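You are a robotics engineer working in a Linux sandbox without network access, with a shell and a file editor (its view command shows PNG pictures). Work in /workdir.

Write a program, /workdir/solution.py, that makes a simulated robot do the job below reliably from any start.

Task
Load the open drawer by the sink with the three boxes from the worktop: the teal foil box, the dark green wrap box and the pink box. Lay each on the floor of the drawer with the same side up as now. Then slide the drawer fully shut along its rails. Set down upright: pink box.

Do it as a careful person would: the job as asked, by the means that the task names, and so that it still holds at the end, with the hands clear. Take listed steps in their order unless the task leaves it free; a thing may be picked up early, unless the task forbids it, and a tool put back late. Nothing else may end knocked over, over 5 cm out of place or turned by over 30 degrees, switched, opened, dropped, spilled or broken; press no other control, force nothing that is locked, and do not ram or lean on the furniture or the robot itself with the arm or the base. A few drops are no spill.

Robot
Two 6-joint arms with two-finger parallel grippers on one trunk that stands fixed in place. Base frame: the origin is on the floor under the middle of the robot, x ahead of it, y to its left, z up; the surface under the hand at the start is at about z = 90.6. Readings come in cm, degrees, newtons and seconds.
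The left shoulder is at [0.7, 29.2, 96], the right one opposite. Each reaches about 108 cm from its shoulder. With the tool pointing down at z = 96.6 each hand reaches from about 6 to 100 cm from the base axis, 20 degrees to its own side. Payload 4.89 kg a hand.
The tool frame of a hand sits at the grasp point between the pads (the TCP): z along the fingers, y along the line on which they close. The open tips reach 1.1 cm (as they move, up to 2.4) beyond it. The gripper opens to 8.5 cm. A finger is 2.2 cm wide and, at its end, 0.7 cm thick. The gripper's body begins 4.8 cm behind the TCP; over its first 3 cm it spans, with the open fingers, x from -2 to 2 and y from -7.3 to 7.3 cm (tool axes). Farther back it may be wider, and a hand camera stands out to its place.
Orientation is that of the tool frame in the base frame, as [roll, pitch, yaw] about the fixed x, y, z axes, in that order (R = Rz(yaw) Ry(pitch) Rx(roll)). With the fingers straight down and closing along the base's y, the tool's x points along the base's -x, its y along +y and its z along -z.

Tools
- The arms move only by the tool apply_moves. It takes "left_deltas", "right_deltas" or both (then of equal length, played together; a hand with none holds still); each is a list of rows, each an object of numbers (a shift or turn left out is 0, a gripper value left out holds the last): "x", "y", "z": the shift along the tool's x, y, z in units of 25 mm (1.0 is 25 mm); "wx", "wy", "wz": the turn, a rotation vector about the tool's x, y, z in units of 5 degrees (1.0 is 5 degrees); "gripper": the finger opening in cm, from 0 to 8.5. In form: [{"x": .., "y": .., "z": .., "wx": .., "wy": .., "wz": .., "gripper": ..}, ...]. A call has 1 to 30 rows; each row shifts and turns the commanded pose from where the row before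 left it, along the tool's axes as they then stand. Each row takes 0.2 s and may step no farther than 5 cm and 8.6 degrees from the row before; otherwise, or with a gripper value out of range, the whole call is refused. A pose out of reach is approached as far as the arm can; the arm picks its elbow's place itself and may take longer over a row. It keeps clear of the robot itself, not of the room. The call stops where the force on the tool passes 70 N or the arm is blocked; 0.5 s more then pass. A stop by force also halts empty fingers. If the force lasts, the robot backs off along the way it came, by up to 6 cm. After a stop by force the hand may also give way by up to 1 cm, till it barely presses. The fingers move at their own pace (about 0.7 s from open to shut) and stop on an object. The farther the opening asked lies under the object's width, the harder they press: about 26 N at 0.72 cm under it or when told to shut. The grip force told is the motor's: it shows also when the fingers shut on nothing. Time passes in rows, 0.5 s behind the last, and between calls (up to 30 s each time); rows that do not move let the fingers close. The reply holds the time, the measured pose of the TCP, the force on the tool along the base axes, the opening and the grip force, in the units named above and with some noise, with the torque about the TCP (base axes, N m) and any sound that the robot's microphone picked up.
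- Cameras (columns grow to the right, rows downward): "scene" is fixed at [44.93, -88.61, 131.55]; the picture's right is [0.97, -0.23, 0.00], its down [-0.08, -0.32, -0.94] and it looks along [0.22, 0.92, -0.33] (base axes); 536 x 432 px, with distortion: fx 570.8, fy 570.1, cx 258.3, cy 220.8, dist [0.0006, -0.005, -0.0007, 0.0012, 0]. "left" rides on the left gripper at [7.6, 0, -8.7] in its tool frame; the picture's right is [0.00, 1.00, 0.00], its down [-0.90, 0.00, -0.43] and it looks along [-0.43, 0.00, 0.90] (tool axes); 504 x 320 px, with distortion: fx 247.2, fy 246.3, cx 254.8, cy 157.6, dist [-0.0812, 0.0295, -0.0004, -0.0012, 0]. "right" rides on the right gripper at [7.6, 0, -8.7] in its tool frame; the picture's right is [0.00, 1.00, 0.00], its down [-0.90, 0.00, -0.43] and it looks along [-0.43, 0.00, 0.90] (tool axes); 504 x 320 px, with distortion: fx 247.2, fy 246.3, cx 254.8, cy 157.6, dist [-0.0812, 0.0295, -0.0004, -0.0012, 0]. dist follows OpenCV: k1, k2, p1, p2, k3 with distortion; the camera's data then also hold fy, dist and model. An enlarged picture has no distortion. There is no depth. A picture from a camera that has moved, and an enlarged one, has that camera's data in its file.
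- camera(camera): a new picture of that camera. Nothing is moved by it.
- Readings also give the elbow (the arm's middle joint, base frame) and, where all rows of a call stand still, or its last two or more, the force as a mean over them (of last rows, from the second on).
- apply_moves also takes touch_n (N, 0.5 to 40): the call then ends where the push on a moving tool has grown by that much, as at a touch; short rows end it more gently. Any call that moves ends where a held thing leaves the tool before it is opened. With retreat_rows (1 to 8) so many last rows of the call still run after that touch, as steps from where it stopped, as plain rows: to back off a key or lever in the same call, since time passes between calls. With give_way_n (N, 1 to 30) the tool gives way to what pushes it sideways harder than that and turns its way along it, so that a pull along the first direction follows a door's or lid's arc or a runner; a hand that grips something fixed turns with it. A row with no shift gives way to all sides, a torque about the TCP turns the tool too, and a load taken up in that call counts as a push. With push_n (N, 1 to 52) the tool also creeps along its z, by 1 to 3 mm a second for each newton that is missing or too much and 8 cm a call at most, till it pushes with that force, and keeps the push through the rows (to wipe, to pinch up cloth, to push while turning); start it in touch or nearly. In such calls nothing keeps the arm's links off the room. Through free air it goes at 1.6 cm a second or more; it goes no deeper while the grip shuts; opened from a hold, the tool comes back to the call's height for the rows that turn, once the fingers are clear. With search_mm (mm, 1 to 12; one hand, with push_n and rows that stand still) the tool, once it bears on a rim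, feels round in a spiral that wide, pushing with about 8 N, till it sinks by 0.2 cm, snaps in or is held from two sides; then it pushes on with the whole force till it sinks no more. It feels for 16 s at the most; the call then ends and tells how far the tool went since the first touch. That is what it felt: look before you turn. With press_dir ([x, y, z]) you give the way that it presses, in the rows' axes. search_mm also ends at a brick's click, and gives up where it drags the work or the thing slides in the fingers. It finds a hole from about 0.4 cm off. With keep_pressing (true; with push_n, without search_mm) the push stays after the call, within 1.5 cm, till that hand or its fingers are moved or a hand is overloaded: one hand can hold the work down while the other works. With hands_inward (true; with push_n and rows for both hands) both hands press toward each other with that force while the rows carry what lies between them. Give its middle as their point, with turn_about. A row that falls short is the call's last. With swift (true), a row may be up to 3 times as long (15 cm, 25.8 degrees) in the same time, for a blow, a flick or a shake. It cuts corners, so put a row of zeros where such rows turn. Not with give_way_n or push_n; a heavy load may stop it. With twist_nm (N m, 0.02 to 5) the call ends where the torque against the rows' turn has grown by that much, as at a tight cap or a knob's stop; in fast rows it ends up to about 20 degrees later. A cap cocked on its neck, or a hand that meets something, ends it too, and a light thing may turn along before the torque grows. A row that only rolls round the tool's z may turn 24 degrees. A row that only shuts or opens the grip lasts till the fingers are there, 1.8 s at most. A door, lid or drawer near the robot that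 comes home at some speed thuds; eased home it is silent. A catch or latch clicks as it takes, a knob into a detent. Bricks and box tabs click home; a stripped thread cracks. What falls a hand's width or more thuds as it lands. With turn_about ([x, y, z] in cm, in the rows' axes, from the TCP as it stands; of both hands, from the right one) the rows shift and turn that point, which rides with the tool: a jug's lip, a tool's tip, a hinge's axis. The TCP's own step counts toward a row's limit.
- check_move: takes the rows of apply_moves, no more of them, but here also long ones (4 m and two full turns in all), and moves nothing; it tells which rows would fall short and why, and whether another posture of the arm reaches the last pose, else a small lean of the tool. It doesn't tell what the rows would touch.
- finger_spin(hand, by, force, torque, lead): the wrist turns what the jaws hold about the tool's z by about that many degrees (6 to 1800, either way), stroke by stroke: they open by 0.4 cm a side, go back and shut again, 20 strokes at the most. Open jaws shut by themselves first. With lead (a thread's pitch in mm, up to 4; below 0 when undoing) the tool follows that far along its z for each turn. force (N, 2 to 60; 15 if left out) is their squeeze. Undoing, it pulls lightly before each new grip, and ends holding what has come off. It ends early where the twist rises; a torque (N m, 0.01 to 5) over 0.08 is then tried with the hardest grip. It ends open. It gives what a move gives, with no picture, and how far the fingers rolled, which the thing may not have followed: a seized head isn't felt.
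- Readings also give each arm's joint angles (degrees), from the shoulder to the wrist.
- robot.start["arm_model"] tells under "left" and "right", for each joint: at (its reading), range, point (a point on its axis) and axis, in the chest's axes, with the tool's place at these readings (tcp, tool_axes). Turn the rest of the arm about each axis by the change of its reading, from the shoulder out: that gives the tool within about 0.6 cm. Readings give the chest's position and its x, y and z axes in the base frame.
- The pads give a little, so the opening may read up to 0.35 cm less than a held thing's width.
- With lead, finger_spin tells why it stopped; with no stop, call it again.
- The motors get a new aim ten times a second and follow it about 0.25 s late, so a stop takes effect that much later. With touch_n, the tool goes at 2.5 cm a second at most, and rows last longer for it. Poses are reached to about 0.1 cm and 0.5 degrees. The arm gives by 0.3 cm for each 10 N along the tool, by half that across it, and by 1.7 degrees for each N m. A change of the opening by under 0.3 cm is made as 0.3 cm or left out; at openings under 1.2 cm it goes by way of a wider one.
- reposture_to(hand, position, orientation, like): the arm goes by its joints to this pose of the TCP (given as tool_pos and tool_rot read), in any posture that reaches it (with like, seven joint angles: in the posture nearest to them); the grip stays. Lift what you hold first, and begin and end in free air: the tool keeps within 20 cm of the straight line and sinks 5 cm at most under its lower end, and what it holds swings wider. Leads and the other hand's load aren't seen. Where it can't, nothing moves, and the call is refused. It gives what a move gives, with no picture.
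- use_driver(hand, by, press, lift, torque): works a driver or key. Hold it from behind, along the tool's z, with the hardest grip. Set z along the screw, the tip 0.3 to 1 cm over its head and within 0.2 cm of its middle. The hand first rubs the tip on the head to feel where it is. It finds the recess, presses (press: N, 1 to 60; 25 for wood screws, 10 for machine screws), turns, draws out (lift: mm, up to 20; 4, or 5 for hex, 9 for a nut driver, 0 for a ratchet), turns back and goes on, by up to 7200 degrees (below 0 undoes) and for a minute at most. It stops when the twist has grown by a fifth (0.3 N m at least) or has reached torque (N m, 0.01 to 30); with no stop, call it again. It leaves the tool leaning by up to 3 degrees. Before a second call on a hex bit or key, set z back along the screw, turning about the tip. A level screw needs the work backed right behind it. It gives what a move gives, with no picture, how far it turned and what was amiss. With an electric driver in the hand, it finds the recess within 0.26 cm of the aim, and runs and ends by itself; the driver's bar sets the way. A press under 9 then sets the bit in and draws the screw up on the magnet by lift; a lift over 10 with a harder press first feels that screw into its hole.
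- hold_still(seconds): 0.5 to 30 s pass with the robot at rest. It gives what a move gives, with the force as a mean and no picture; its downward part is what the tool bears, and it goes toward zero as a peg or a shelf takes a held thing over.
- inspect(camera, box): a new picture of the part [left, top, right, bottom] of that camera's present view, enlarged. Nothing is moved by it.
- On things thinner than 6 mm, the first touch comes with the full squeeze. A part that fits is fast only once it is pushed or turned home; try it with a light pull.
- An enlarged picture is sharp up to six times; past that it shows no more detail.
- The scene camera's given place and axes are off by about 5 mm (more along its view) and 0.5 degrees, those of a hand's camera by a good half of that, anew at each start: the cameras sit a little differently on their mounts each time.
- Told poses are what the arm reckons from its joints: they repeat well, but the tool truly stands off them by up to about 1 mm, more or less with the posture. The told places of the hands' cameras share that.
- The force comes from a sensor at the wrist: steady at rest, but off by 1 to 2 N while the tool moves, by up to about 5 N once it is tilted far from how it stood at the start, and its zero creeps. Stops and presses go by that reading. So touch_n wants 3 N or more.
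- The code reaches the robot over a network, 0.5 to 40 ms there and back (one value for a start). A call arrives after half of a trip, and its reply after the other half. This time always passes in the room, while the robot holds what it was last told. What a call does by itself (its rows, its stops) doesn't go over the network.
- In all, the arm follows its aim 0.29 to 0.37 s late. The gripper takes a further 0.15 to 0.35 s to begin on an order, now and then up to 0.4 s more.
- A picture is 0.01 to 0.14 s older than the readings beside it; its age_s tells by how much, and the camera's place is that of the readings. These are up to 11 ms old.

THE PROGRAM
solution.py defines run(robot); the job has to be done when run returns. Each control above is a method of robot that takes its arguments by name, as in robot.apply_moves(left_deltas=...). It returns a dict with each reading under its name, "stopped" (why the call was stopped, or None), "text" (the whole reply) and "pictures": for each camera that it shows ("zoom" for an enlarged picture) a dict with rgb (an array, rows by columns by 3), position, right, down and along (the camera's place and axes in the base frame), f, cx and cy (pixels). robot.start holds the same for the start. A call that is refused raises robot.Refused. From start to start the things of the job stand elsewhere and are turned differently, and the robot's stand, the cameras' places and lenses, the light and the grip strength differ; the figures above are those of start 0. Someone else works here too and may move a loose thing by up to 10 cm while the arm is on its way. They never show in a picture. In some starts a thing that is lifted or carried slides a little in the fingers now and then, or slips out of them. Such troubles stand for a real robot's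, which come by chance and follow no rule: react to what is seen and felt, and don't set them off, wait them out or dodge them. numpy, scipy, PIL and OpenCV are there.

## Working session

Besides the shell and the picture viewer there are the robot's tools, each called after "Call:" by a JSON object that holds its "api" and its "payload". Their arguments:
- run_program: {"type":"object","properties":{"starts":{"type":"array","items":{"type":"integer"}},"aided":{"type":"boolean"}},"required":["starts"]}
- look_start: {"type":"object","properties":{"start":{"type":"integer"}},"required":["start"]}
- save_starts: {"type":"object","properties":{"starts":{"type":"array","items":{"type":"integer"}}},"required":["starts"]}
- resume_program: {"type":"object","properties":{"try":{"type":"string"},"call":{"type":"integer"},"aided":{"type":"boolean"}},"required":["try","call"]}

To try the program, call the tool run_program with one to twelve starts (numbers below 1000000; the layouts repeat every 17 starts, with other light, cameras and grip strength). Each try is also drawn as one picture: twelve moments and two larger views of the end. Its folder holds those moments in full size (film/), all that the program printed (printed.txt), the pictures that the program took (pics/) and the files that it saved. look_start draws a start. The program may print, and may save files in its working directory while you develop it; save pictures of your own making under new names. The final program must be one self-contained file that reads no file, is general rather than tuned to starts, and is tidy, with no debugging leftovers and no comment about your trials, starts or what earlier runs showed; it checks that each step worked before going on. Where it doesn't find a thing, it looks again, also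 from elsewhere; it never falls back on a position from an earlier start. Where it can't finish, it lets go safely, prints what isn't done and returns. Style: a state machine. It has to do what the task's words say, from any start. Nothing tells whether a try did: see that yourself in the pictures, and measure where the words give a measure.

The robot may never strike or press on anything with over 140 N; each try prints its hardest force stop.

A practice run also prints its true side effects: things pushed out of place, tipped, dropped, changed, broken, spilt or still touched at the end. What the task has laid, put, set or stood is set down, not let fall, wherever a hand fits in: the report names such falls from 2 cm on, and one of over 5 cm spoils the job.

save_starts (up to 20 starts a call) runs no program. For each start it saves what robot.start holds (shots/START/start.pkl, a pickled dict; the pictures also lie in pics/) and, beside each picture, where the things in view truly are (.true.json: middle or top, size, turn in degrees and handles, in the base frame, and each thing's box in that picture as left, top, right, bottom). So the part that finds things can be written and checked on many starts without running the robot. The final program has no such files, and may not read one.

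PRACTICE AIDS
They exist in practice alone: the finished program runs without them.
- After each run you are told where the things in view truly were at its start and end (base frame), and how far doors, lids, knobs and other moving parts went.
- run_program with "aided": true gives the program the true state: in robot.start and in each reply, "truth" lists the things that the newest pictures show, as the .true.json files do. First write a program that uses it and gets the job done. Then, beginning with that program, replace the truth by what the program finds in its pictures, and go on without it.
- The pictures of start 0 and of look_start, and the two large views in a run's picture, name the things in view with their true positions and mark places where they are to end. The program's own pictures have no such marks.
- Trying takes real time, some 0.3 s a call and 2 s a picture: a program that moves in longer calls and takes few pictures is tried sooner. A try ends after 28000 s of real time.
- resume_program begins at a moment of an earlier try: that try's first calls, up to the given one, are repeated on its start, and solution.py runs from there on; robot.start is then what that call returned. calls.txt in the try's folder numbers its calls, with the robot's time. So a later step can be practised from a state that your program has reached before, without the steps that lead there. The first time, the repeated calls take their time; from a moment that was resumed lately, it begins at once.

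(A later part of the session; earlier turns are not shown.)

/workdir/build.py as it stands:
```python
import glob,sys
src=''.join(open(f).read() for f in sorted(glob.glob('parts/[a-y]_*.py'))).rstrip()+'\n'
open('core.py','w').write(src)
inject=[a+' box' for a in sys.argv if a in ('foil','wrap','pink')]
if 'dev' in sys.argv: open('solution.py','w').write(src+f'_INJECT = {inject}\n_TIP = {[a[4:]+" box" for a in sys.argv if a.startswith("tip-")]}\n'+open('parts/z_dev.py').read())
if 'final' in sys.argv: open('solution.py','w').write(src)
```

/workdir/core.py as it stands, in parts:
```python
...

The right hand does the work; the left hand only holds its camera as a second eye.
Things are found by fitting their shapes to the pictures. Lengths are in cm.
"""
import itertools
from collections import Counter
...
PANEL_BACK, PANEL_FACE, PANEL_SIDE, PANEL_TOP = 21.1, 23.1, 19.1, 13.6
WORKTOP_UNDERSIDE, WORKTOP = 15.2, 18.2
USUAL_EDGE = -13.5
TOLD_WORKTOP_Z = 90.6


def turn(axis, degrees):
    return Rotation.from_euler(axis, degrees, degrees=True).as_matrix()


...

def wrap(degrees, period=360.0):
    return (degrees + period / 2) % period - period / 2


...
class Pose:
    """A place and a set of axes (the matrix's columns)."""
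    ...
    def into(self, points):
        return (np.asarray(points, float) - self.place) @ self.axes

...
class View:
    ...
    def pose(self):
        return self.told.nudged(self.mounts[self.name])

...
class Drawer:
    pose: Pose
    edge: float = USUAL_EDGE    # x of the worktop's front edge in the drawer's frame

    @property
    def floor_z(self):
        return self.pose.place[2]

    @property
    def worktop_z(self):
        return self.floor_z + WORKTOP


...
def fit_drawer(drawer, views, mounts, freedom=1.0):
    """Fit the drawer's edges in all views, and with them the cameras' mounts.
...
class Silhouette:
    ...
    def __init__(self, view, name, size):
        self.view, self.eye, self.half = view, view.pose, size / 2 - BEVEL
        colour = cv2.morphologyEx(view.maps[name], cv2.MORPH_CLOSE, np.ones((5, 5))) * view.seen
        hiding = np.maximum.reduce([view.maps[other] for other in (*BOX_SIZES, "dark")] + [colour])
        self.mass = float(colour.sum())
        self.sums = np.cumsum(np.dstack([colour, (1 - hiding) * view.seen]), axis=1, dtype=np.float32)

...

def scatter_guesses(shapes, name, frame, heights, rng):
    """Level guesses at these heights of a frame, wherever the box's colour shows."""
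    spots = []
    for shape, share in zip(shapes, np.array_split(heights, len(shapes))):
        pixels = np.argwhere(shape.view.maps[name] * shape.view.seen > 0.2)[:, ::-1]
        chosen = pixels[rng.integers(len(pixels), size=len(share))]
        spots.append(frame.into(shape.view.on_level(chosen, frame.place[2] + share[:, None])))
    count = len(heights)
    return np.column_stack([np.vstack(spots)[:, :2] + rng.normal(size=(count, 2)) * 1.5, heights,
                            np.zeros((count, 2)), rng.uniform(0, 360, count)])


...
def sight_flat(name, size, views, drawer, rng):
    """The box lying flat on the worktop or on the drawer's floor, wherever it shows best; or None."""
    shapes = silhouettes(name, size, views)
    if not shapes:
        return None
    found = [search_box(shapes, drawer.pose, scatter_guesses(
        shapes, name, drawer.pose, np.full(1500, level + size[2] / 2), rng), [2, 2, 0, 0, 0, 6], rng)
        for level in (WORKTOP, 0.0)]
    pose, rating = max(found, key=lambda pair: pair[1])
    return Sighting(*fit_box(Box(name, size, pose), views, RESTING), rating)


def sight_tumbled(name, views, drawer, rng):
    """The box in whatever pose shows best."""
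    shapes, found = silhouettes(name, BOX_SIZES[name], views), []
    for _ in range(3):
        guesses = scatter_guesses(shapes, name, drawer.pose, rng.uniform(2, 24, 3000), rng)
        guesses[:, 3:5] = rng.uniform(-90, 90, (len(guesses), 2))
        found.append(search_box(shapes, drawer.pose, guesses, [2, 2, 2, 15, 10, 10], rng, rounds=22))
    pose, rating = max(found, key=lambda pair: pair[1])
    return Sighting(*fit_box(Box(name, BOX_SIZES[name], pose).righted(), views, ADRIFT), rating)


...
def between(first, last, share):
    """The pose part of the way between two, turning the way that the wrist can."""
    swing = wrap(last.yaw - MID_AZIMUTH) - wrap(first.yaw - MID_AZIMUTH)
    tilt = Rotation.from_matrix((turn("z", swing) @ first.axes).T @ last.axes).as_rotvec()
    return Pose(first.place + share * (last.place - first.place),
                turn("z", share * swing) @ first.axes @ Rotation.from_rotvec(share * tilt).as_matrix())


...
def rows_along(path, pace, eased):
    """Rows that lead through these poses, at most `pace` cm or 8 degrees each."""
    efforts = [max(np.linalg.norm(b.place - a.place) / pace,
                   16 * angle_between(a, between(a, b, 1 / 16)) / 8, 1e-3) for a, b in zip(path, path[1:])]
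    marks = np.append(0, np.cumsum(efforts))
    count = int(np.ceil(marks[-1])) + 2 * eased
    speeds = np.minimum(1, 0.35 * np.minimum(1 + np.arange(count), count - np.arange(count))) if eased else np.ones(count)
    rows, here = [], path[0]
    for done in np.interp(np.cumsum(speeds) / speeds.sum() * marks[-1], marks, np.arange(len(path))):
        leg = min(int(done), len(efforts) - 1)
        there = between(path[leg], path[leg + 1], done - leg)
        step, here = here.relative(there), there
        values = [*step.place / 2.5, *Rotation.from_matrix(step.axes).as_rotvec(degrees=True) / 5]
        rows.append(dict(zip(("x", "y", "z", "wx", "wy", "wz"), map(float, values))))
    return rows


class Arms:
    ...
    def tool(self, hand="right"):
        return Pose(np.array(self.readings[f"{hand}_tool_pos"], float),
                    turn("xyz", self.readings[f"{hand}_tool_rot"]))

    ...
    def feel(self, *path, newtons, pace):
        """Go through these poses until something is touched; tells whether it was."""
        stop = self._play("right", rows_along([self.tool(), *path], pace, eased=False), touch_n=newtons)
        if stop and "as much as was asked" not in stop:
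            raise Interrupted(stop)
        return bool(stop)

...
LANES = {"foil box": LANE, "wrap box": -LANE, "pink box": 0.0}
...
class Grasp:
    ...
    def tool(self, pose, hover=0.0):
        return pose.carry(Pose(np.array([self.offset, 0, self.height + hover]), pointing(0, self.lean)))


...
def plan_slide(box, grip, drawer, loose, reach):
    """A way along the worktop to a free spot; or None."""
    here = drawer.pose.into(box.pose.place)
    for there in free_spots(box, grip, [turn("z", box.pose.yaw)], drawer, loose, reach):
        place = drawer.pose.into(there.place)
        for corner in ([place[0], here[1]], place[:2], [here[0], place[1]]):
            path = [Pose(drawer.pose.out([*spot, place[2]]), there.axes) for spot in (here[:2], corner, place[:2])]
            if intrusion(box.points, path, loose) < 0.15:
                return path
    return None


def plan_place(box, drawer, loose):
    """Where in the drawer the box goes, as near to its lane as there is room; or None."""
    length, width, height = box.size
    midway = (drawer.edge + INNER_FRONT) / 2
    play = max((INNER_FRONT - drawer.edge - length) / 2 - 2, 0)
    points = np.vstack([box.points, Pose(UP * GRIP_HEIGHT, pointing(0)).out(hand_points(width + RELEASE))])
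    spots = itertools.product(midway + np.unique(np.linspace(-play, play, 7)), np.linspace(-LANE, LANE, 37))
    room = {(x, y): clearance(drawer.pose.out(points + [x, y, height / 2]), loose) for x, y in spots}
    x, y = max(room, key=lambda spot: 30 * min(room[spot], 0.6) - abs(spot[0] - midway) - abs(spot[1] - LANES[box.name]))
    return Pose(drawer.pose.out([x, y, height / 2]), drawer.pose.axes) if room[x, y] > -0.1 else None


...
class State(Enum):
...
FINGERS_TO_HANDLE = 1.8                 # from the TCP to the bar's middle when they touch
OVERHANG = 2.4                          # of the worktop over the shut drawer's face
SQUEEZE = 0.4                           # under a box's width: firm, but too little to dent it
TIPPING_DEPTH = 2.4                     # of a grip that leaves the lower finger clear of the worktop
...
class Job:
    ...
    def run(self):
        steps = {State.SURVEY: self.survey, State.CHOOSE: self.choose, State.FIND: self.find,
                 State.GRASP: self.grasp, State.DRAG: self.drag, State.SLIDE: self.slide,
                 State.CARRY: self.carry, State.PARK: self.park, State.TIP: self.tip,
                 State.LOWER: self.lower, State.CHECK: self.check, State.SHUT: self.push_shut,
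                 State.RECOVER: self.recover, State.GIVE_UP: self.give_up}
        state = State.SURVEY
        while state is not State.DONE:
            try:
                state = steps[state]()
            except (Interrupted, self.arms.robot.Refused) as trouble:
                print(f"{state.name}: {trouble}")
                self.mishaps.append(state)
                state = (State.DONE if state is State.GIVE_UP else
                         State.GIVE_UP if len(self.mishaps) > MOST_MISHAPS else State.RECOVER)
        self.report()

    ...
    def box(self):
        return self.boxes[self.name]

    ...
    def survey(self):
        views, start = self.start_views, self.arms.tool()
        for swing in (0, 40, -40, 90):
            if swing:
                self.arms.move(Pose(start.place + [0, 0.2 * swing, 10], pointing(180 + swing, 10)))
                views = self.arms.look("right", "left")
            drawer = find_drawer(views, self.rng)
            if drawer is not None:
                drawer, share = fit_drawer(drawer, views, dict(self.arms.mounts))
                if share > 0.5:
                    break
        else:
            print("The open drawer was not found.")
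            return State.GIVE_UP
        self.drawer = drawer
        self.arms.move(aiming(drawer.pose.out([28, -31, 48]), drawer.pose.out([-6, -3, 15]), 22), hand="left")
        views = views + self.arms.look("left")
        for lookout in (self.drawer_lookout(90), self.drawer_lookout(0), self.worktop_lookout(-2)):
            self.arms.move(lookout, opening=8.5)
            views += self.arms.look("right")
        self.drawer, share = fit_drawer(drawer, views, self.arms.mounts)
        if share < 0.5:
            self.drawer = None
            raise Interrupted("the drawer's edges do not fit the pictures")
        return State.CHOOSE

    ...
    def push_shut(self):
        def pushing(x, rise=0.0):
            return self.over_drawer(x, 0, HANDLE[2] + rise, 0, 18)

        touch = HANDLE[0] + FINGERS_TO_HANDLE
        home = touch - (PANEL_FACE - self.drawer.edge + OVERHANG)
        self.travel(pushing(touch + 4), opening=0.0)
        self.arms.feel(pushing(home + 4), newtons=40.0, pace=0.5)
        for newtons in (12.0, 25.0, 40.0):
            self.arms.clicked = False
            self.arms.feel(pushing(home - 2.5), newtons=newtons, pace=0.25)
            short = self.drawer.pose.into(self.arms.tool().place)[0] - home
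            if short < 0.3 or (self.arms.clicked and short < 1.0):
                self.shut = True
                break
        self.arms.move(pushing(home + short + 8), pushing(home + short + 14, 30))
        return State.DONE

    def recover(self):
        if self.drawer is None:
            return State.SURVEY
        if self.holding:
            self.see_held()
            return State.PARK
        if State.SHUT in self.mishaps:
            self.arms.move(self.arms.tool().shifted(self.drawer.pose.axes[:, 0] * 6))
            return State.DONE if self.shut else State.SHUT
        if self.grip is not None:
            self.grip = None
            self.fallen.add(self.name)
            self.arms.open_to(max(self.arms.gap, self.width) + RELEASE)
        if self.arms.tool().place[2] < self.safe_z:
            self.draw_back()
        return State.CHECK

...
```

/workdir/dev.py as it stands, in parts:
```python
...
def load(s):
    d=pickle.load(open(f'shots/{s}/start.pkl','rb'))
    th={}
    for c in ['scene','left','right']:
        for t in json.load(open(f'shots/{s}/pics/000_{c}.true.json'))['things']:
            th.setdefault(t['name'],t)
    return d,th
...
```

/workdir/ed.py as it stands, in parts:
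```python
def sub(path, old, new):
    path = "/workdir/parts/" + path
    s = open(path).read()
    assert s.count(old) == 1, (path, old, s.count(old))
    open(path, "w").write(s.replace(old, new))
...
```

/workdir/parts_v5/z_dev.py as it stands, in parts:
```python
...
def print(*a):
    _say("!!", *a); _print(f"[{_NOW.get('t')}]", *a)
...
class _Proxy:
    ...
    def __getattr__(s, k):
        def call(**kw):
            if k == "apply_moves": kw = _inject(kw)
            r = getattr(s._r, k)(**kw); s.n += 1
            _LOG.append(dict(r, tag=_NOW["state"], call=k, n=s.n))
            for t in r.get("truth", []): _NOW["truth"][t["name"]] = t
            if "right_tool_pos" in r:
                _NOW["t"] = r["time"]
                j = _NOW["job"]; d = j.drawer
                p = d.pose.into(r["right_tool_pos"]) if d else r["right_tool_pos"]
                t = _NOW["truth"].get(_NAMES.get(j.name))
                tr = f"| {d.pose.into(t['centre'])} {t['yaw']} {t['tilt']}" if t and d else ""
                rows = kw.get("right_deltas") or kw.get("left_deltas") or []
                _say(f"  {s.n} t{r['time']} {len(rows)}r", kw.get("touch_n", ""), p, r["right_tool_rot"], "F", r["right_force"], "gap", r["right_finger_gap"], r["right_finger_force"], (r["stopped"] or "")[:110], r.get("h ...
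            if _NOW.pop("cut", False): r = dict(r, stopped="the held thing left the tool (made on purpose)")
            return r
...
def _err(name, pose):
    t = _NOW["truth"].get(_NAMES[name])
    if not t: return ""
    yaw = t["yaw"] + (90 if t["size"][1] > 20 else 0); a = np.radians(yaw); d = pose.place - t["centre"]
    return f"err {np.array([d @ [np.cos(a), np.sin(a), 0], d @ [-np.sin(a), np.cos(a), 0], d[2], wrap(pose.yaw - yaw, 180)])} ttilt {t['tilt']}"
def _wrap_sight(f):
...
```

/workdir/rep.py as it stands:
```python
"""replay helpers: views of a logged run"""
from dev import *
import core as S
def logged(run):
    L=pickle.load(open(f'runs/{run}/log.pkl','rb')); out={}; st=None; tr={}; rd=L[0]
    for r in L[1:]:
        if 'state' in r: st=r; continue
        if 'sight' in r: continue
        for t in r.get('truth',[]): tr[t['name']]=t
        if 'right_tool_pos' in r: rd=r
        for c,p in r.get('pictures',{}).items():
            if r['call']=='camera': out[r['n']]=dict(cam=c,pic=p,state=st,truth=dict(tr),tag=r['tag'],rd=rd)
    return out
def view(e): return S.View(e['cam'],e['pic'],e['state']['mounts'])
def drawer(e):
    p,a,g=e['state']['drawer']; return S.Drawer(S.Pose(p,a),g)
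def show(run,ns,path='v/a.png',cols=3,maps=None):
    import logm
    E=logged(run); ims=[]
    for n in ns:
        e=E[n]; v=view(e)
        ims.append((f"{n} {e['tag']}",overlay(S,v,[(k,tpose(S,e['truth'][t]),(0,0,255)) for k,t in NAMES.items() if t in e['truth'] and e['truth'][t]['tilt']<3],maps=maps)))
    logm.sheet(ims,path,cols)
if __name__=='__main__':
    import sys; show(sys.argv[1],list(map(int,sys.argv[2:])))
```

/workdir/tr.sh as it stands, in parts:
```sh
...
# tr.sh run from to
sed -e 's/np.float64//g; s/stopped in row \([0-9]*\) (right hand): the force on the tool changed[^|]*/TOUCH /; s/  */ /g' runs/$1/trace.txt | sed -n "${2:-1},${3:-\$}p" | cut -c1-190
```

```bash
cd /workdir && python3 - <<'EOF'
from rep import *
import glob
for run in sorted(glob.glob('runs/01[5-9]_*')+glob.glob('runs/020_*')):
    L=pickle.load(open(run+'/log.pkl','rb')); st=[r for r in L[1:] if r.get('state')=='push_shut']
    if not st: continue
    p,a,g=st[0]['drawer']; d=S.Drawer(S.Pose(p,a),g); home=28-(23.1-g+2.4)
    R=[r for r in L[1:] if r.get('tag','').startswith('push') and 'right_tool_pos' in r]
    fm=max(np.linalg.norm(r['right_force']) for r in R[:-2])
    print(run[5:].replace('_start','.'),f"{fm:.0f}N",[(round(float(d.pose.into(r['right_tool_pos'])[0]-home),2),str(r.get('heard') or '')[:12]) for r in R[:-1] if d.pose.into(r['right_tool_pos'])[0]-home<3],end=' | ')
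EOF
```

```text
015.39 3N [(-0.07, 'click')] | 015.41 4N [(0.09, 'click')] | 015.42 4N [(0.11, 'click')] | 015.43 4N [(0.12, 'click')] | 015.44 3N [(-0.0, 'click')] | 015.45 4N [(0.18, 'click')] | 015.46 4N [(0.04, 'click')] | 015.47 5N [(0.03, 'click')] | 015.48 4N [(0.12, 'click')] | 015.49 6N [(0.21, 'click')] | 015.50 5N [(0.28, 'click')] | 015.51 5N [(0.15, 'click')] | 016.35 4N [(0.13, 'click')] | 016.52 3N [(0.27, 'click')] | 016.53 4N [(-0.03, 'click')] | 016.54 4N [(0.1, 'click')] | 017.55 5N [(-0.04, 'click')] | 018.56 4N [(0.11, 'click')] | 018.57 5N [(0.1, 'click')] | 019.58 4N [(0.02, 'click')] | 019.59 5N [(0.09, 'click')] | 019.60 3N [(0.14, 'click')] | 019.61 4N [(0.1, 'click')] | 019.62 4N [(0.23, 'click')] | 019.63 5N [(0.09, 'click')] | 019.64 5N [(0.25, 'click')] | 019.65 3N [(0.08, 'click')] | 019.66 5N [(0.06, 'click')] | 019.67 5N [(0.12, 'click')] | 019.68 4N [(-0.07, 'click')] | 019.69 5N [(0.22, 'click')] | 020.53 5N [(0.12, 'click')] | 020.66 4N [(0.08, 'click')] | 020.70 5N [(0.12, 'click')] | 020.71 4N [(0.2, 'click')] | 020.72 5N [(0.11, 'click')] | 020.73 3N [(0.16, 'click')] | 020.74 4N [(0.32, 'click')] | 020.75 5N [(-0.03, 'click')] | 020.76 4N [(0.1, 'click')] | 020.77 5N [(0.2, 'click')] | 020.78 5N [(0.12, 'click')] | 020.79 4N [(0.07, 'click')] | 
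```

```bash
cd /workdir && python3 - <<'EOF'
from ed import *
sub('h_job.py','''        for newtons in (12.0, 25.0, 40.0):
            self.arms.clicked = False
            self.arms.feel(pushing(home - 2.5), newtons=newtons, pace=0.25)
            short = self.drawer.pose.into(self.arms.tool().place)[0] - home
            if short < 0.3 or (self.arms.clicked and short < 1.0):
                self.shut = True
                break
''','''        self.arms.clicked = False
        for newtons in (12.0, 25.0, 40.0):
            self.arms.feel(pushing(home - 2.5), newtons=newtons, pace=0.25)
            short = self.drawer.pose.into(self.arms.tool().place)[0] - home
            self.shut = short < (1.0 if self.arms.clicked else 0.5)
            if self.shut and self.arms.clicked:
                break
''')
sub('h_job.py','''        if self.drawer is None:
            return State.SURVEY
''','''        if self.name is None:
            return State.SURVEY
''')
sub('h_job.py','''        self.drawer, share = fit_drawer(drawer, views, self.arms.mounts)
        if share < 0.5:
            self.drawer = None
            raise''','''        self.drawer, share = fit_drawer(drawer, views, self.arms.mounts)
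        if share < 0.5:
            self.arms.mounts.update({hand: np.zeros(6) for hand in self.arms.mounts})
            raise''')
sub('g_plan.py','''([place[0], here[1]], place[:2], [here[0], place[1]]):''','''([place[0], here[1]], place[:2], [here[0], place[1]], [place[0], here[1] - 4]):''')
sub('d_box.py','''        self.mass = float(colour.sum())
''','''        self.mass, self.pixels = float(colour.sum()), np.argwhere(colour > 0.2 * colour.max())[:, ::-1]
''')
sub('d_box.py','''def scatter_guesses(shapes, name, frame, heights, rng):''','''def scatter_guesses(shapes, frame, heights, rng):''')
sub('d_box.py','''        pixels = np.argwhere(shape.view.maps[name] * shape.view.seen > 0.2)[:, ::-1]
        chosen = pixels[rng.integers(len(pixels), size=len(share))]
''','''        chosen = rng.choice(shape.pixels, len(share))
''')
sub('d_box.py','''shapes, name, drawer.pose, np.full(1500''','''shapes, drawer.pose, np.full(1500''')
sub('d_box.py','''scatter_guesses(shapes, name, drawer.pose, rng.uniform''','''scatter_guesses(shapes, drawer.pose, rng.uniform''')
EOF
python3 build.py && cat > lint.py <<'EOF'
import ast,re,collections
src=open('core.py').read(); t=ast.parse(src)
words=collections.Counter(re.findall(r'[A-Za-z_]\w*',re.sub(r'#.*','',src)))
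for n in ast.walk(t):
    if isinstance(n,(ast.FunctionDef,ast.ClassDef)) and words[n.name]<2 and n.name!='run': print('unused def',n.name)
    if isinstance(n,ast.Name) and isinstance(n.ctx,ast.Store) and words[n.id]<2 and n.id!='_': print('unused',n.id,n.lineno)
    if isinstance(n,ast.Attribute) and isinstance(n.ctx,ast.Store) and words[n.attr]<2: print('unused attr',n.attr)
    if isinstance(n,ast.FunctionDef):
        loads={m.id for m in ast.walk(n) if isinstance(m,ast.Name) and isinstance(m.ctx,ast.Load)}
        for a in n.args.args:
            if a.arg not in loads and a.arg!='self': print('unused arg',n.name,a.arg)
        for m in ast.walk(n):
            if isinstance(m,ast.Name) and isinstance(m.ctx,ast.Store) and m.id not in loads and m.id!='_': print('unused local',n.name,m.id)
for i,l in enumerate(src.split('\n'),1):
    if len(l)>120: print('long',i,len(l),l.strip()[:60])
print(len(src.split('\n')))
EOF
python3 lint.py; OMP_NUM_THREADS=1 OPENBLAS_NUM_THREADS=1 python3 t_plan.py | sed 's/np.float64//g' | grep -v "carry crowd"
```

```text
long 666 122 speeds = np.minimum(1, 0.35 * np.minimum(1 + np.arange(count
long 943 121 x, y = max(room, key=lambda spot: 30 * min(room[spot], 0.6) 
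1468
1365
5 wrap box [-35.3 -26.2] gap 10.2 slide 2 [-24.   -6.   20.7] Grasp(offset=(0.0), lean=0, opening=(7.5), height=0.6)
7 wrap box [-36.4 -28.4] gap 11.5 slide 2 [-24.   -6.   20.7] Grasp(offset=(0.0), lean=0, opening=(7.5), height=0.6)
```

```bash
cd /workdir && python3 - <<'EOF'
from ed import *
import re,glob
sub('f_arms.py','''    speeds = np.minimum(1, 0.35 * np.minimum(1 + np.arange(count), count - np.arange(count))) if eased else np.ones(count)
''','''    from_ends = np.minimum(1 + np.arange(count), count - np.arange(count))
    speeds = np.minimum(1, 0.35 * from_ends) if eased else np.ones(count)
''')
sub('f_arms.py','''    tilt = Rotation.from_matrix((turn("z", swing)''','''    rest = Rotation.from_matrix((turn("z", swing)''')
sub('f_arms.py','share * tilt)','share * rest)')
sub('g_plan.py','''    x, y = max(room, key=lambda spot: 30 * min(room[spot], 0.6) - abs(spot[0] - midway) - abs(spot[1] - LANES[box.name]))
''','''    wanted = np.array([midway, LANES[box.name]])
    x, y = max(room, key=lambda spot: 30 * min(room[spot], 0.6) - np.abs(wanted - spot).sum())
''')
sub('a_head.py','''def wrap(degrees, period=360.0):
    return (degrees + period / 2) % period - period / 2
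''','''def signed(degrees):
    """The same angle between -180 and 180."""
    return (degrees + 180) % 360 - 180
''')
sub('a_head.py','''The right hand does the work; the left hand only holds its camera as a second eye.
Things are found by fitting their shapes to the pictures. Lengths are in cm.
''','''The right hand does the work; the left hand only holds its camera as a second eye.
Things are found by fitting their shapes to the pictures. The job itself is the state
machine `Job` at the end of this file. Lengths are in cm and angles in degrees.
''')
sub('a_head.py','''USUAL_EDGE = -13.5
TOLD_WORKTOP_Z = 90.6
''','''DRAWER_TRAVEL = 39.0    # about so far it comes out from under the worktop
OVERHANG = 2.4          # of the worktop over the shut drawer's face
ROUGH_WORKTOP_Z = 90.6  # where the search for the drawer begins
''')
sub('c_drawer.py','''    edge: float = USUAL_EDGE    # x of the worktop's front edge in the drawer's frame''','''    edge: float = PANEL_FACE + OVERHANG - DRAWER_TRAVEL     # x of the worktop's front edge in its frame''')
sub('h_job.py','''OVERHANG = 2.4                          # of the worktop over the shut drawer's face
''','')
for f in glob.glob('parts/[a-y]_*.py'):
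    s=open(f).read(); s=re.sub(r'\bwrap\(','signed(',s).replace('TOLD_WORKTOP_Z','ROUGH_WORKTOP_Z'); open(f,'w').write(s)
s=open('parts/z_dev.py').read().replace('wrap(pose.yaw - yaw, 180)','(pose.yaw - yaw + 90) % 180 - 90'); open('parts/z_dev.py','w').write(s)
EOF
python3 build.py && python3 lint.py && sed -n 1,40p core.py && grep -n -i -E "truth|trial|start [0-9]|debug|pickle|open\(" core.py; python3 build.py final && python3 -c "import solution" && cmp core.py solution.py
```

```text
1472
"""Load the three boxes into the open drawer and slide the drawer shut.

The right hand does the work; the left hand only holds its camera as a second eye.
Things are found by fitting their shapes to the pictures. The job itself is the state
machine `Job` at the end of this file. Lengths are in cm and angles in degrees.
"""
import itertools
from collections import Counter
from dataclasses import dataclass
from enum import Enum, auto

import cv2
import numpy as np
from scipy.optimize import least_squares
from scipy.spatial.transform import Rotation

UP = np.array([0.0, 0.0, 1.0])

# Length, width and height of the boxes, in the order in which they are loaded.
BOX_SIZES = {
    "foil box": np.array([31.0, 5.0, 5.0]),
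    "wrap box": np.array([31.0, 5.0, 5.0]),
    "pink box": np.array([16.0, 6.0, 8.0]),
}

# The drawer's shape in its own frame: origin in the middle of its floor, x out along
# the rails, y across, z up.
INNER_FRONT, INNER_SIDE = 20.0, 15.0
OUTER_SIDE, RIM, UNDERSIDE = 16.05, 9.9, -0.6
PANEL_BACK, PANEL_FACE, PANEL_SIDE, PANEL_TOP = 21.1, 23.1, 19.1, 13.6
WORKTOP_UNDERSIDE, WORKTOP = 15.2, 18.2
DRAWER_TRAVEL = 39.0    # about so far it comes out from under the worktop
OVERHANG = 2.4          # of the worktop over the shut drawer's face
ROUGH_WORKTOP_Z = 90.6  # where the search for the drawer begins


def turn(axis, degrees):
    return Rotation.from_euler(axis, degrees, degrees=True).as_matrix()
```

Call:
{"api": "run_program", "payload": {"starts": [1000,1001,1002,1003,1004,1005,1006,1007,1008,1009,1010,1011]}}

```text
start 1000: the program ran to its end; ended at 277 s after 173 calls; force stops 0; side effects: none; picture: runs/021_start1000/film.png
truly, at the start (base frame, cm): foil box middle [83.4, -14.9, 93.9], turned 141.0 degrees; wrap cabinet drawer inside top [59.2, -5.7, 73.2], turned -135.0 degrees; wrap box middle [95.0, -14.6, 93.9], turned 135.0 degrees; zip bags box middle [62.1, -43.6, 95.4], turned -76.0 degrees; wrap cabinet drawer middle [56.5, -3.0, 77.0], slid to 39.0 (shut 0.0, open 40.0); lemon end middle [79.1, -35.4, 93.0], turned 135.0 degrees; carrot top middle [80.0, -38.9, 93.0], turned 135.0 degrees; scrap bowl middle [80.5, -36.8, 93.5], turned 135.0 degrees; cucumber end middle [82.6, -36.3, 93.0], turned 135.0 degrees
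truly, at the end (base frame, cm): foil box middle [79.6, -36.7, 75.7], turned 45.0 degrees; wrap box middle [90.2, -26.1, 75.7], turned 45.0 degrees; zip bags box middle [84.9, -31.4, 77.2], turned 135.0 degrees; wrap cabinet drawer middle [84.1, -30.5, 77.0], slid to 0.0 (shut 0.0, open 40.0); lemon end middle [79.1, -35.4, 93.0], turned 135.0 degrees; scrap bowl middle [80.5, -36.8, 93.5], turned 135.0 degrees; cucumber end middle [82.6, -36.3, 93.0], turned 135.0 degrees
truly, parts that move: wrap cabinet drawer slides from 0 (shut) to 400 (open) mm: 390 at the start, -0 to 390 on the way, 0 at the end; tray cabinet drawer slides from 0 (shut) to 400 (open) mm: 0 at the start, 0 to 0 on the way, 0 at the end; wrap cabinet door turns from 0 (shut) to 100 (open) degrees: 0 at the start, 0 to 0 on the way, 0 at the end; syrup pump slides from 0 (shut) to 13 (open) mm: -0 at the start, -0 to -0 on the way, -0 at the end; kitchen tap spout turns from 0 (shut) to 60 (open) degrees: 0 at the start, 0 to 0 on the way, 0 at the end
All three boxes are in the drawer and it is shut.

start 1001: the program ran to its end; ended at 257 s after 161 calls; force stops 0; side effects: none; picture: runs/021_start1001/film.png
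truly, at the start (base frame, cm): foil box middle [79.1, -15.7, 93.9], turned 135.0 degrees; wrap cabinet drawer inside top [55.7, -2.2, 73.2], turned -135.0 degrees; wrap box middle [92.1, -10.4, 93.9], turned 135.0 degrees; zip bags box middle [60.0, -38.5, 95.4], turned -33.0 degrees; wrap cabinet drawer middle [52.9, 0.6, 77.0], slid to 39.0 (shut 0.0, open 40.0); carrot top middle [77.1, -34.7, 93.0], turned 135.0 degrees; lemon end middle [76.2, -31.2, 93.0], turned 135.0 degrees; scrap bowl middle [77.6, -32.7, 93.5], turned 135.0 degrees; cucumber end middle [79.7, -32.1, 93.0], turned 135.0 degrees; kitchen tap spout middle [61.0, -82.2, 113.9], turned to 0.0 degrees (shut 0.0, open 60.0)
truly, at the end (base frame, cm): foil box middle [76.3, -33.6, 75.7], turned 45.0 degrees; wrap box middle [87.1, -23.0, 75.7], turned 45.0 degrees; zip bags box middle [81.5, -28.2, 77.2], turned -45.0 degrees; wrap cabinet drawer middle [80.5, -27.0, 77.0], slid to 0.0 (shut 0.0, open 40.0); scrap bowl middle [77.6, -32.7, 93.5], turned 135.0 degrees
truly, parts that move: wrap cabinet drawer slides from 0 (shut) to 400 (open) mm: 390 at the start, -0 to 390 on the way, 0 at the end; kitchen tap spout turns from 0 (shut) to 60 (open) degrees: 0 at the start, 0 to 0 on the way, 0 at the end; tray cabinet drawer slides from 0 (shut) to 400 (open) mm: 0 at the start, 0 to 0 on the way, 0 at the end; wrap cabinet door turns from 0 (shut) to 100 (open) degrees: 0 at the start, 0 to 0 on the way, 0 at the end; syrup pump slides from 0 (shut) to 13 (open) mm: -0 at the start, -0 to -0 on the way, -0 at the end
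All three boxes are in the drawer and it is shut.

start 1002: the program ran to its end; ended at 253 s after 157 calls; force stops 0; side effects: none; picture: runs/021_start1002/film.png
truly, at the start (base frame, cm): foil box middle [84.9, -16.9, 93.9], turned 135.0 degrees; wrap cabinet drawer inside top [62.8, -2.2, 73.2], turned -135.0 degrees; wrap box middle [98.0, -11.6, 93.9], turned 135.0 degrees; zip bags box middle [68.3, -42.1, 95.4], turned 96.0 degrees; wrap cabinet drawer middle [60.0, 0.6, 77.0], slid to 39.0 (shut 0.0, open 40.0); lemon end middle [82.0, -32.4, 93.0], turned 135.0 degrees; scrap bowl middle [83.5, -33.9, 93.5], turned 135.0 degrees; carrot top middle [83.0, -35.9, 93.0], turned 135.0 degrees; cucumber end middle [85.5, -33.3, 93.0], turned 135.0 degrees
truly, at the end (base frame, cm): foil box middle [83.1, -33.2, 75.7], turned 45.0 degrees; wrap box middle [93.8, -22.6, 75.7], turned 45.0 degrees; zip bags box middle [88.6, -28.0, 77.2], turned -45.0 degrees; wrap cabinet drawer middle [87.6, -27.0, 77.0], slid to -0.0 (shut 0.0, open 40.0); lemon end middle [82.0, -32.4, 93.0], turned 135.0 degrees; scrap bowl middle [83.5, -33.9, 93.5], turned 135.0 degrees
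truly, parts that move: wrap cabinet drawer slides from 0 (shut) to 400 (open) mm: 390 at the start, -0 to 390 on the way, -0 at the end; tray cabinet drawer slides from 0 (shut) to 400 (open) mm: 0 at the start, 0 to 0 on the way, 0 at the end; wrap cabinet door turns from 0 (shut) to 100 (open) degrees: 0 at the start, 0 to 0 on the way, 0 at the end; syrup pump slides from 0 (shut) to 13 (open) mm: -0 at the start, -0 to -0 on the way, -0 at the end; kitchen tap spout turns from 0 (shut) to 60 (open) degrees: 0 at the start, 0 to 0 on the way, 0 at the end
All three boxes are in the drawer and it is shut.

start 1003: the program ran to its end; ended at 253 s after 161 calls; force stops 0; side effects: none; picture: runs/021_start1003/film.png
truly, at the start (base frame, cm): foil box middle [82.8, -12.0, 93.9], turned 135.0 degrees; wrap cabinet drawer inside top [55.7, -2.2, 73.2], turned -135.0 degrees; wrap box middle [95.9, -6.6, 93.9], turned 135.0 degrees; zip bags box middle [62.9, -37.1, 95.4], turned -28.0 degrees; wrap cabinet drawer middle [52.9, 0.6, 77.0], slid to 39.0 (shut 0.0, open 40.0); lemon end middle [79.9, -27.4, 93.0], turned 135.0 degrees; scrap bowl middle [81.4, -28.9, 93.5], turned 135.0 degrees; carrot top middle [80.8, -30.9, 93.0], turned 135.0 degrees; cucumber end middle [83.4, -28.4, 93.0], turned 135.0 degrees
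truly, at the end (base frame, cm): foil box middle [76.4, -33.5, 75.7], turned 45.0 degrees; wrap box middle [87.0, -22.8, 75.7], turned 45.0 degrees; zip bags box middle [81.9, -28.3, 77.2], turned -45.0 degrees; wrap cabinet drawer middle [80.5, -27.0, 77.0], slid to 0.0 (shut 0.0, open 40.0); lemon end middle [79.9, -27.4, 93.0], turned 135.0 degrees; scrap bowl middle [81.4, -28.9, 93.5], turned 135.0 degrees; cucumber end middle [83.4, -28.4, 93.0], turned 135.0 degrees; carrot top middle [80.8, -30.9, 93.0], turned 135.0 degrees
truly, parts that move: wrap cabinet drawer slides from 0 (shut) to 400 (open) mm: 390 at the start, -0 to 390 on the way, 0 at the end; tray cabinet drawer slides from 0 (shut) to 400 (open) mm: 0 at the start, 0 to 0 on the way, 0 at the end; wrap cabinet door turns from 0 (shut) to 100 (open) degrees: 0 at the start, 0 to 0 on the way, 0 at the end; syrup pump slides from 0 (shut) to 13 (open) mm: -0 at the start, -0 to -0 on the way, -0 at the end
All three boxes are in the drawer and it is shut.

start 1004: the program ran to its end; ended at 256 s after 157 calls; force stops 0; side effects: none; picture: runs/021_start1004/film.png
truly, at the start (base frame, cm): foil box middle [82.2, -12.6, 93.9], turned 135.0 degrees; wrap cabinet drawer inside top [59.2, 1.4, 73.2], turned -135.0 degrees; wrap box middle [95.2, -7.3, 93.9], turned 135.0 degrees; zip bags box middle [62.9, -35.3, 95.4], turned -88.0 degrees; wrap cabinet drawer middle [56.5, 4.1, 77.0], slid to 39.0 (shut 0.0, open 40.0); lemon end middle [79.3, -28.1, 93.0], turned 135.0 degrees; carrot top middle [80.2, -31.6, 93.0], turned 135.0 degrees; scrap bowl middle [80.8, -29.6, 93.5], turned 135.0 degrees; cucumber end middle [82.8, -29.0, 93.0], turned 135.0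 degrees
truly, at the end (base frame, cm): foil box middle [79.4, -29.4, 75.7], turned 45.0 degrees; wrap box middle [90.0, -18.9, 75.7], turned 45.0 degrees; zip bags box middle [84.8, -24.1, 77.2], turned 134.0 degrees; wrap cabinet drawer middle [84.1, -23.5, 77.0], slid to 0.0 (shut 0.0, open 40.0); lemon end middle [79.3, -28.1, 93.0], turned 135.0 degrees; scrap bowl middle [80.8, -29.6, 93.5], turned 135.0 degrees; cucumber end middle [82.8, -29.0, 93.0], turned 135.0 degrees
truly, parts that move: wrap cabinet drawer slides from 0 (shut) to 400 (open) mm: 390 at the start, -0 to 390 on the way, 0 at the end; tray cabinet drawer slides from 0 (shut) to 400 (open) mm: 0 at the start, 0 to 0 on the way, 0 at the end; wrap cabinet door turns from 0 (shut) to 100 (open) degrees: 0 at the start, 0 to 0 on the way, 0 at the end; syrup pump slides from 0 (shut) to 13 (open) mm: -0 at the start, -0 to -0 on the way, -0 at the end; kitchen tap spout turns from 0 (shut) to 60 (open) degrees: 0 at the start, 0 to 0 on the way, 0 at the end
All three boxes are in the drawer and it is shut.

start 1005: the program ran to its end; ended at 223 s after 143 calls; force stops 0; side effects: none; picture: runs/021_start1005/film.png
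truly, at the start (base frame, cm): foil box middle [75.4, -10.8, 93.9], turned -57.0 degrees; wrap cabinet drawer inside top [55.7, -2.2, 73.2], turned -135.0 degrees; wrap box middle [90.9, -11.6, 93.9], turned 135.0 degrees; zip bags box middle [61.6, -40.2, 95.4], turned 135.0 degrees; wrap cabinet drawer middle [52.9, 0.6, 77.0], slid to 39.0 (shut 0.0, open 40.0); lemon end middle [75.0, -32.4, 93.0], turned 135.0 degrees; scrap bowl middle [76.4, -33.9, 93.5], turned 135.0 degrees; carrot top middle [75.9, -35.9, 93.0], turned 135.0 degrees; cucumber end middle [78.5, -33.3, 93.0], turned 135.0 degrees
truly, at the end (base frame, cm): foil box middle [76.1, -33.2, 75.7], turned -135.0 degrees; wrap box middle [86.8, -22.7, 75.7], turned 45.0 degrees; zip bags box middle [81.6, -28.1, 77.2], turned 135.0 degrees; wrap cabinet drawer middle [80.5, -27.0, 77.0], slid to 0.0 (shut 0.0, open 40.0); scrap bowl middle [76.4, -33.9, 93.5], turned 135.0 degrees
truly, parts that move: wrap cabinet drawer slides from 0 (shut) to 400 (open) mm: 390 at the start, -0 to 390 on the way, 0 at the end; tray cabinet drawer slides from 0 (shut) to 400 (open) mm: 0 at the start, 0 to 0 on the way, 0 at the end; wrap cabinet door turns from 0 (shut) to 100 (open) degrees: 0 at the start, 0 to 0 on the way, 0 at the end; syrup pump slides from 0 (shut) to 13 (open) mm: -0 at the start, -0 to -0 on the way, -0 at the end; kitchen tap spout turns from 0 (shut) to 60 (open) degrees: 0 at the start, 0 to 0 on the way, 0 at the end
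All three boxes are in the drawer and it is shut.

start 1006: the program ran to its end; ended at 249 s after 160 calls; force stops 0; side effects: none; picture: runs/021_start1006/film.png
truly, at the start (base frame, cm): foil box middle [78.4, -16.3, 93.9], turned 135.0 degrees; wrap cabinet drawer inside top [55.7, -2.2, 73.2], turned -135.0 degrees; wrap box middle [91.5, -11.0, 93.9], turned 135.0 degrees; zip bags box middle [62.2, -39.7, 95.4], turned 135.0 degrees; wrap cabinet drawer middle [52.9, 0.6, 77.0], slid to 39.0 (shut 0.0, open 40.0); carrot top middle [76.5, -35.3, 93.0], turned 135.0 degrees; lemon end middle [75.5, -31.8, 93.0], turned 135.0 degrees; scrap bowl middle [77.0, -33.3, 93.5], turned 135.0 degrees; cucumber end middle [79.0, -32.8, 93.0], turned 135.0 degrees; kitchen tap spout middle [61.0, -82.2, 113.9], turned to 0.0 degrees (shut 0.0, open 60.0)
truly, at the end (base frame, cm): foil box middle [75.8, -32.9, 75.7], turned 45.0 degrees; wrap box middle [86.4, -22.4, 75.7], turned 45.0 degrees; zip bags box middle [81.3, -27.8, 77.2], turned 135.0 degrees; wrap cabinet drawer middle [80.5, -27.0, 77.0], slid to 0.0 (shut 0.0, open 40.0); scrap bowl middle [77.0, -33.3, 93.5], turned 135.0 degrees
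truly, parts that move: wrap cabinet drawer slides from 0 (shut) to 400 (open) mm: 390 at the start, -0 to 390 on the way, 0 at the end; kitchen tap spout turns from 0 (shut) to 60 (open) degrees: 0 at the start, 0 to 0 on the way, 0 at the end; tray cabinet drawer slides from 0 (shut) to 400 (open) mm: 0 at the start, 0 to 0 on the way, 0 at the end; wrap cabinet door turns from 0 (shut) to 100 (open) degrees: 0 at the start, 0 to 0 on the way, 0 at the end; syrup pump slides from 0 (shut) to 13 (open) mm: -0 at the start, -0 to -0 on the way, -0 at the end
All three boxes are in the drawer and it is shut.

start 1007: the program ran to its end; ended at 237 s after 145 calls; force stops 0; side effects: none; picture: runs/021_start1007/film.png
truly, at the start (base frame, cm): foil box middle [79.8, -11.7, 93.9], turned 142.0 degrees; wrap cabinet drawer inside top [59.2, -5.7, 73.2], turned -135.0 degrees; wrap box middle [96.2, -13.4, 93.9], turned 135.0 degrees; zip bags box middle [66.2, -46.0, 95.4], turned -11.0 degrees; wrap cabinet drawer middle [56.5, -3.0, 77.0], slid to 39.0 (shut 0.0, open 40.0); lemon end middle [80.2, -34.2, 93.0], turned 135.0 degrees; carrot top middle [81.1, -37.7, 93.0], turned 135.0 degrees; scrap bowl middle [81.7, -35.7, 93.5], turned 135.0 degrees; cucumber end middle [83.7, -35.2, 93.0], turned 135.0 degrees
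truly, at the end (base frame, cm): foil box middle [80.0, -37.1, 75.7], turned 45.0 degrees; wrap box middle [90.6, -26.3, 75.7], turned 44.0 degrees; zip bags box middle [85.5, -31.8, 77.2], turned -45.0 degrees; wrap cabinet drawer middle [84.1, -30.5, 77.0], slid to 0.0 (shut 0.0, open 40.0); lemon end middle [80.2, -34.2, 93.0], turned 135.0 degrees; scrap bowl middle [81.7, -35.7, 93.5], turned 135.0 degrees; cucumber end middle [83.7, -35.2, 93.0], turned 135.0 degrees; carrot top middle [81.1, -37.7, 93.0], turned 135.0 degrees
truly, parts that move: wrap cabinet drawer slides from 0 (shut) to 400 (open) mm: 390 at the start, -0 to 390 on the way, 0 at the end; tray cabinet drawer slides from 0 (shut) to 400 (open) mm: 0 at the start, 0 to 0 on the way, 0 at the end; wrap cabinet door turns from 0 (shut) to 100 (open) degrees: 0 at the start, 0 to 0 on the way, 0 at the end; syrup pump slides from 0 (shut) to 13 (open) mm: -0 at the start, -0 to -0 on the way, -0 at the end; kitchen tap spout turns from 0 (shut) to 60 (open) degrees: 0 at the start, 0 to 0 on the way, 0 at the end
All three boxes are in the drawer and it is shut.

start 1008: the program ran to its end; ended at 230 s after 141 calls; force stops 0; side effects: none; picture: runs/021_start1008/film.png
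truly, at the start (base frame, cm): foil box middle [84.1, -10.9, 93.9], turned -32.0 degrees; wrap cabinet drawer inside top [62.8, -2.2, 73.2], turned -135.0 degrees; wrap box middle [98.9, -10.7, 93.9], turned 135.0 degrees; zip bags box middle [68.1, -37.7, 95.4], turned -72.0 degrees; wrap cabinet drawer middle [60.0, 0.6, 77.0], slid to 39.0 (shut 0.0, open 40.0); lemon end middle [82.9, -31.5, 93.0], turned 135.0 degrees; carrot top middle [83.8, -35.0, 93.0], turned 135.0 degrees; scrap bowl middle [84.4, -33.0, 93.5], turned 135.0 degrees; cucumber end middle [86.4, -32.5, 93.0], turned 135.0 degrees
truly, at the end (base frame, cm): foil box middle [83.6, -33.5, 75.7], turned -135.0 degrees; wrap box middle [94.1, -22.9, 75.7], turned 45.0 degrees; zip bags box middle [88.7, -28.1, 77.2], turned -45.0 degrees; wrap cabinet drawer middle [87.6, -27.0, 77.0], slid to 0.0 (shut 0.0, open 40.0); scrap bowl middle [84.4, -33.0, 93.5], turned 135.0 degrees
truly, parts that move: wrap cabinet drawer slides from 0 (shut) to 400 (open) mm: 390 at the start, -0 to 390 on the way, 0 at the end; tray cabinet drawer slides from 0 (shut) to 400 (open) mm: 0 at the start, 0 to 0 on the way, 0 at the end; wrap cabinet door turns from 0 (shut) to 100 (open) degrees: 0 at the start, 0 to 0 on the way, 0 at the end; syrup pump slides from 0 (shut) to 13 (open) mm: -0 at the start, -0 to -0 on the way, -0 at the end; kitchen tap spout turns from 0 (shut) to 60 (open) degrees: 0 at the start, 0 to 0 on the way, 0 at the end
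All three boxes are in the drawer and it is shut.

start 1009: the program ran to its end; ended at 270 s after 174 calls; force stops 0; side effects: none; picture: runs/021_start1009/film.png
truly, at the start (base frame, cm): foil box middle [75.6, -11.0, 93.9], turned 131.0 degrees; wrap cabinet drawer inside top [55.7, -2.2, 73.2], turned -135.0 degrees; wrap box middle [92.6, -10.0, 93.9], turned 135.0 degrees; zip bags box middle [62.9, -40.8, 95.4], turned -157.0 degrees; wrap cabinet drawer middle [52.9, 0.6, 77.0], slid to 39.0 (shut 0.0, open 40.0); lemon end middle [76.6, -30.8, 93.0], turned 135.0 degrees; carrot top middle [77.5, -34.3, 93.0], turned 135.0 degrees; scrap bowl middle [78.1, -32.2, 93.5], turned 135.0 degrees; cucumber end middle [80.1, -31.7, 93.0], turned 135.0 degrees
truly, at the end (base frame, cm): foil box middle [76.0, -33.1, 75.7], turned 44.0 degrees; wrap box middle [86.6, -22.5, 75.7], turned 45.0 degrees; zip bags box middle [81.3, -28.0, 77.2], turned 135.0 degrees; wrap cabinet drawer middle [80.5, -27.0, 77.0], slid to 0.0 (shut 0.0, open 40.0); lemon end middle [76.6, -30.8, 93.0], turned 135.0 degrees; scrap bowl middle [78.1, -32.2, 93.5], turned 135.0 degrees; cucumber end middle [80.1, -31.7, 93.0], turned 135.0 degrees
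truly, parts that move: wrap cabinet drawer slides from 0 (shut) to 400 (open) mm: 390 at the start, -0 to 390 on the way, 0 at the end; tray cabinet drawer slides from 0 (shut) to 400 (open) mm: 0 at the start, 0 to 0 on the way, 0 at the end; wrap cabinet door turns from 0 (shut) to 100 (open) degrees: 0 at the start, 0 to 0 on the way, 0 at the end; syrup pump slides from 0 (shut) to 13 (open) mm: -0 at the start, -0 to -0 on the way, -0 at the end; kitchen tap spout turns from 0 (shut) to 60 (open) degrees: 0 at the start, 0 to 0 on the way, 0 at the end
All three boxes are in the drawer and it is shut.

start 1010: the program ran to its end; ended at 231 s after 145 calls; force stops 0; side effects: none; picture: runs/021_start1010/film.png
truly, at the start (base frame, cm): foil box middle [81.4, -13.8, 93.9], turned 129.0 degrees; wrap cabinet drawer inside top [62.8, -2.2, 73.2], turned -135.0 degrees; wrap box middle [99.5, -10.1, 93.9], turned 135.0 degrees; zip bags box middle [68.0, -37.7, 95.4], turned -36.0 degrees; wrap cabinet drawer middle [60.0, 0.6, 77.0], slid to 39.0 (shut 0.0, open 40.0)
truly, at the end (base frame, cm): foil box middle [83.7, -33.6, 75.7], turned 45.0 degrees; wrap box middle [94.2, -22.9, 75.7], turned 45.0 degrees; zip bags box middle [89.1, -28.4, 77.2], turned -45.0 degrees; wrap cabinet drawer middle [87.6, -27.0, 77.0], slid to 0.0 (shut 0.0, open 40.0); lemon end middle [83.5, -30.9, 93.0], turned 135.0 degrees; scrap bowl middle [85.0, -32.4, 93.5], turned 135.0 degrees; cucumber end middle [87.0, -31.9, 93.0], turned 135.0 degrees
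truly, parts that move: wrap cabinet drawer slides from 0 (shut) to 400 (open) mm: 390 at the start, -0 to 390 on the way, 0 at the end; tray cabinet drawer slides from 0 (shut) to 400 (open) mm: 0 at the start, 0 to 0 on the way, 0 at the end; wrap cabinet door turns from 0 (shut) to 100 (open) degrees: 0 at the start, 0 to 0 on the way, 0 at the end; syrup pump slides from 0 (shut) to 13 (open) mm: -0 at the start, -0 to -0 on the way, -0 at the end; kitchen tap spout turns from 0 (shut) to 60 (open) degrees: 0 at the start, 0 to 0 on the way, 0 at the end
All three boxes are in the drawer and it is shut.

start 1011: the program ran to its end; ended at 246 s after 160 calls; force stops 0; side effects: none; picture: runs/021_start1011/film.png
truly, at the start (base frame, cm): foil box middle [79.8, -15.0, 93.9], turned 135.0 degrees; wrap cabinet drawer inside top [55.7, -2.2, 73.2], turned -135.0 degrees; wrap box middle [92.8, -9.7, 93.9], turned 135.0 degrees; zip bags box middle [63.5, -38.3, 95.4], turned 135.0 degrees; wrap cabinet drawer middle [52.9, 0.6, 77.0], slid to 39.0 (shut 0.0, open 40.0); lemon end middle [76.9, -30.5, 93.0], turned 135.0 degrees; carrot top middle [77.8, -34.0, 93.0], turned 135.0 degrees; scrap bowl middle [78.3, -32.0, 93.5], turned 135.0 degrees; cucumber end middle [80.4, -31.4, 93.0], turned 135.0 degrees; kitchen tap spout middle [61.0, -82.2, 113.9], turned to 0.0 degrees (shut 0.0, open 60.0)
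truly, at the end (base frame, cm): foil box middle [75.9, -33.0, 75.7], turned 45.0 degrees; wrap box middle [86.5, -22.4, 75.7], turned 45.0 degrees; zip bags box middle [81.3, -27.9, 77.2], turned 135.0 degrees; wrap cabinet drawer middle [80.5, -27.0, 77.0], slid to 0.0 (shut 0.0, open 40.0); scrap bowl middle [78.3, -32.0, 93.5], turned 135.0 degrees; cucumber end middle [80.4, -31.4, 93.0], turned 135.0 degrees; carrot top middle [77.8, -34.0, 93.0], turned 135.0 degrees
truly, parts that move: wrap cabinet drawer slides from 0 (shut) to 400 (open) mm: 390 at the start, -0 to 390 on the way, 0 at the end; kitchen tap spout turns from 0 (shut) to 60 (open) degrees: 0 at the start, 0 to 0 on the way, 0 at the end; tray cabinet drawer slides from 0 (shut) to 400 (open) mm: 0 at the start, 0 to 0 on the way, 0 at the end; wrap cabinet door turns from 0 (shut) to 100 (open) degrees: 0 at the start, 0 to 0 on the way, 0 at the end; syrup pump slides from 0 (shut) to 13 (open) mm: -0 at the start, -0 to -0 on the way, -0 at the end
All three boxes are in the drawer and it is shut.
```

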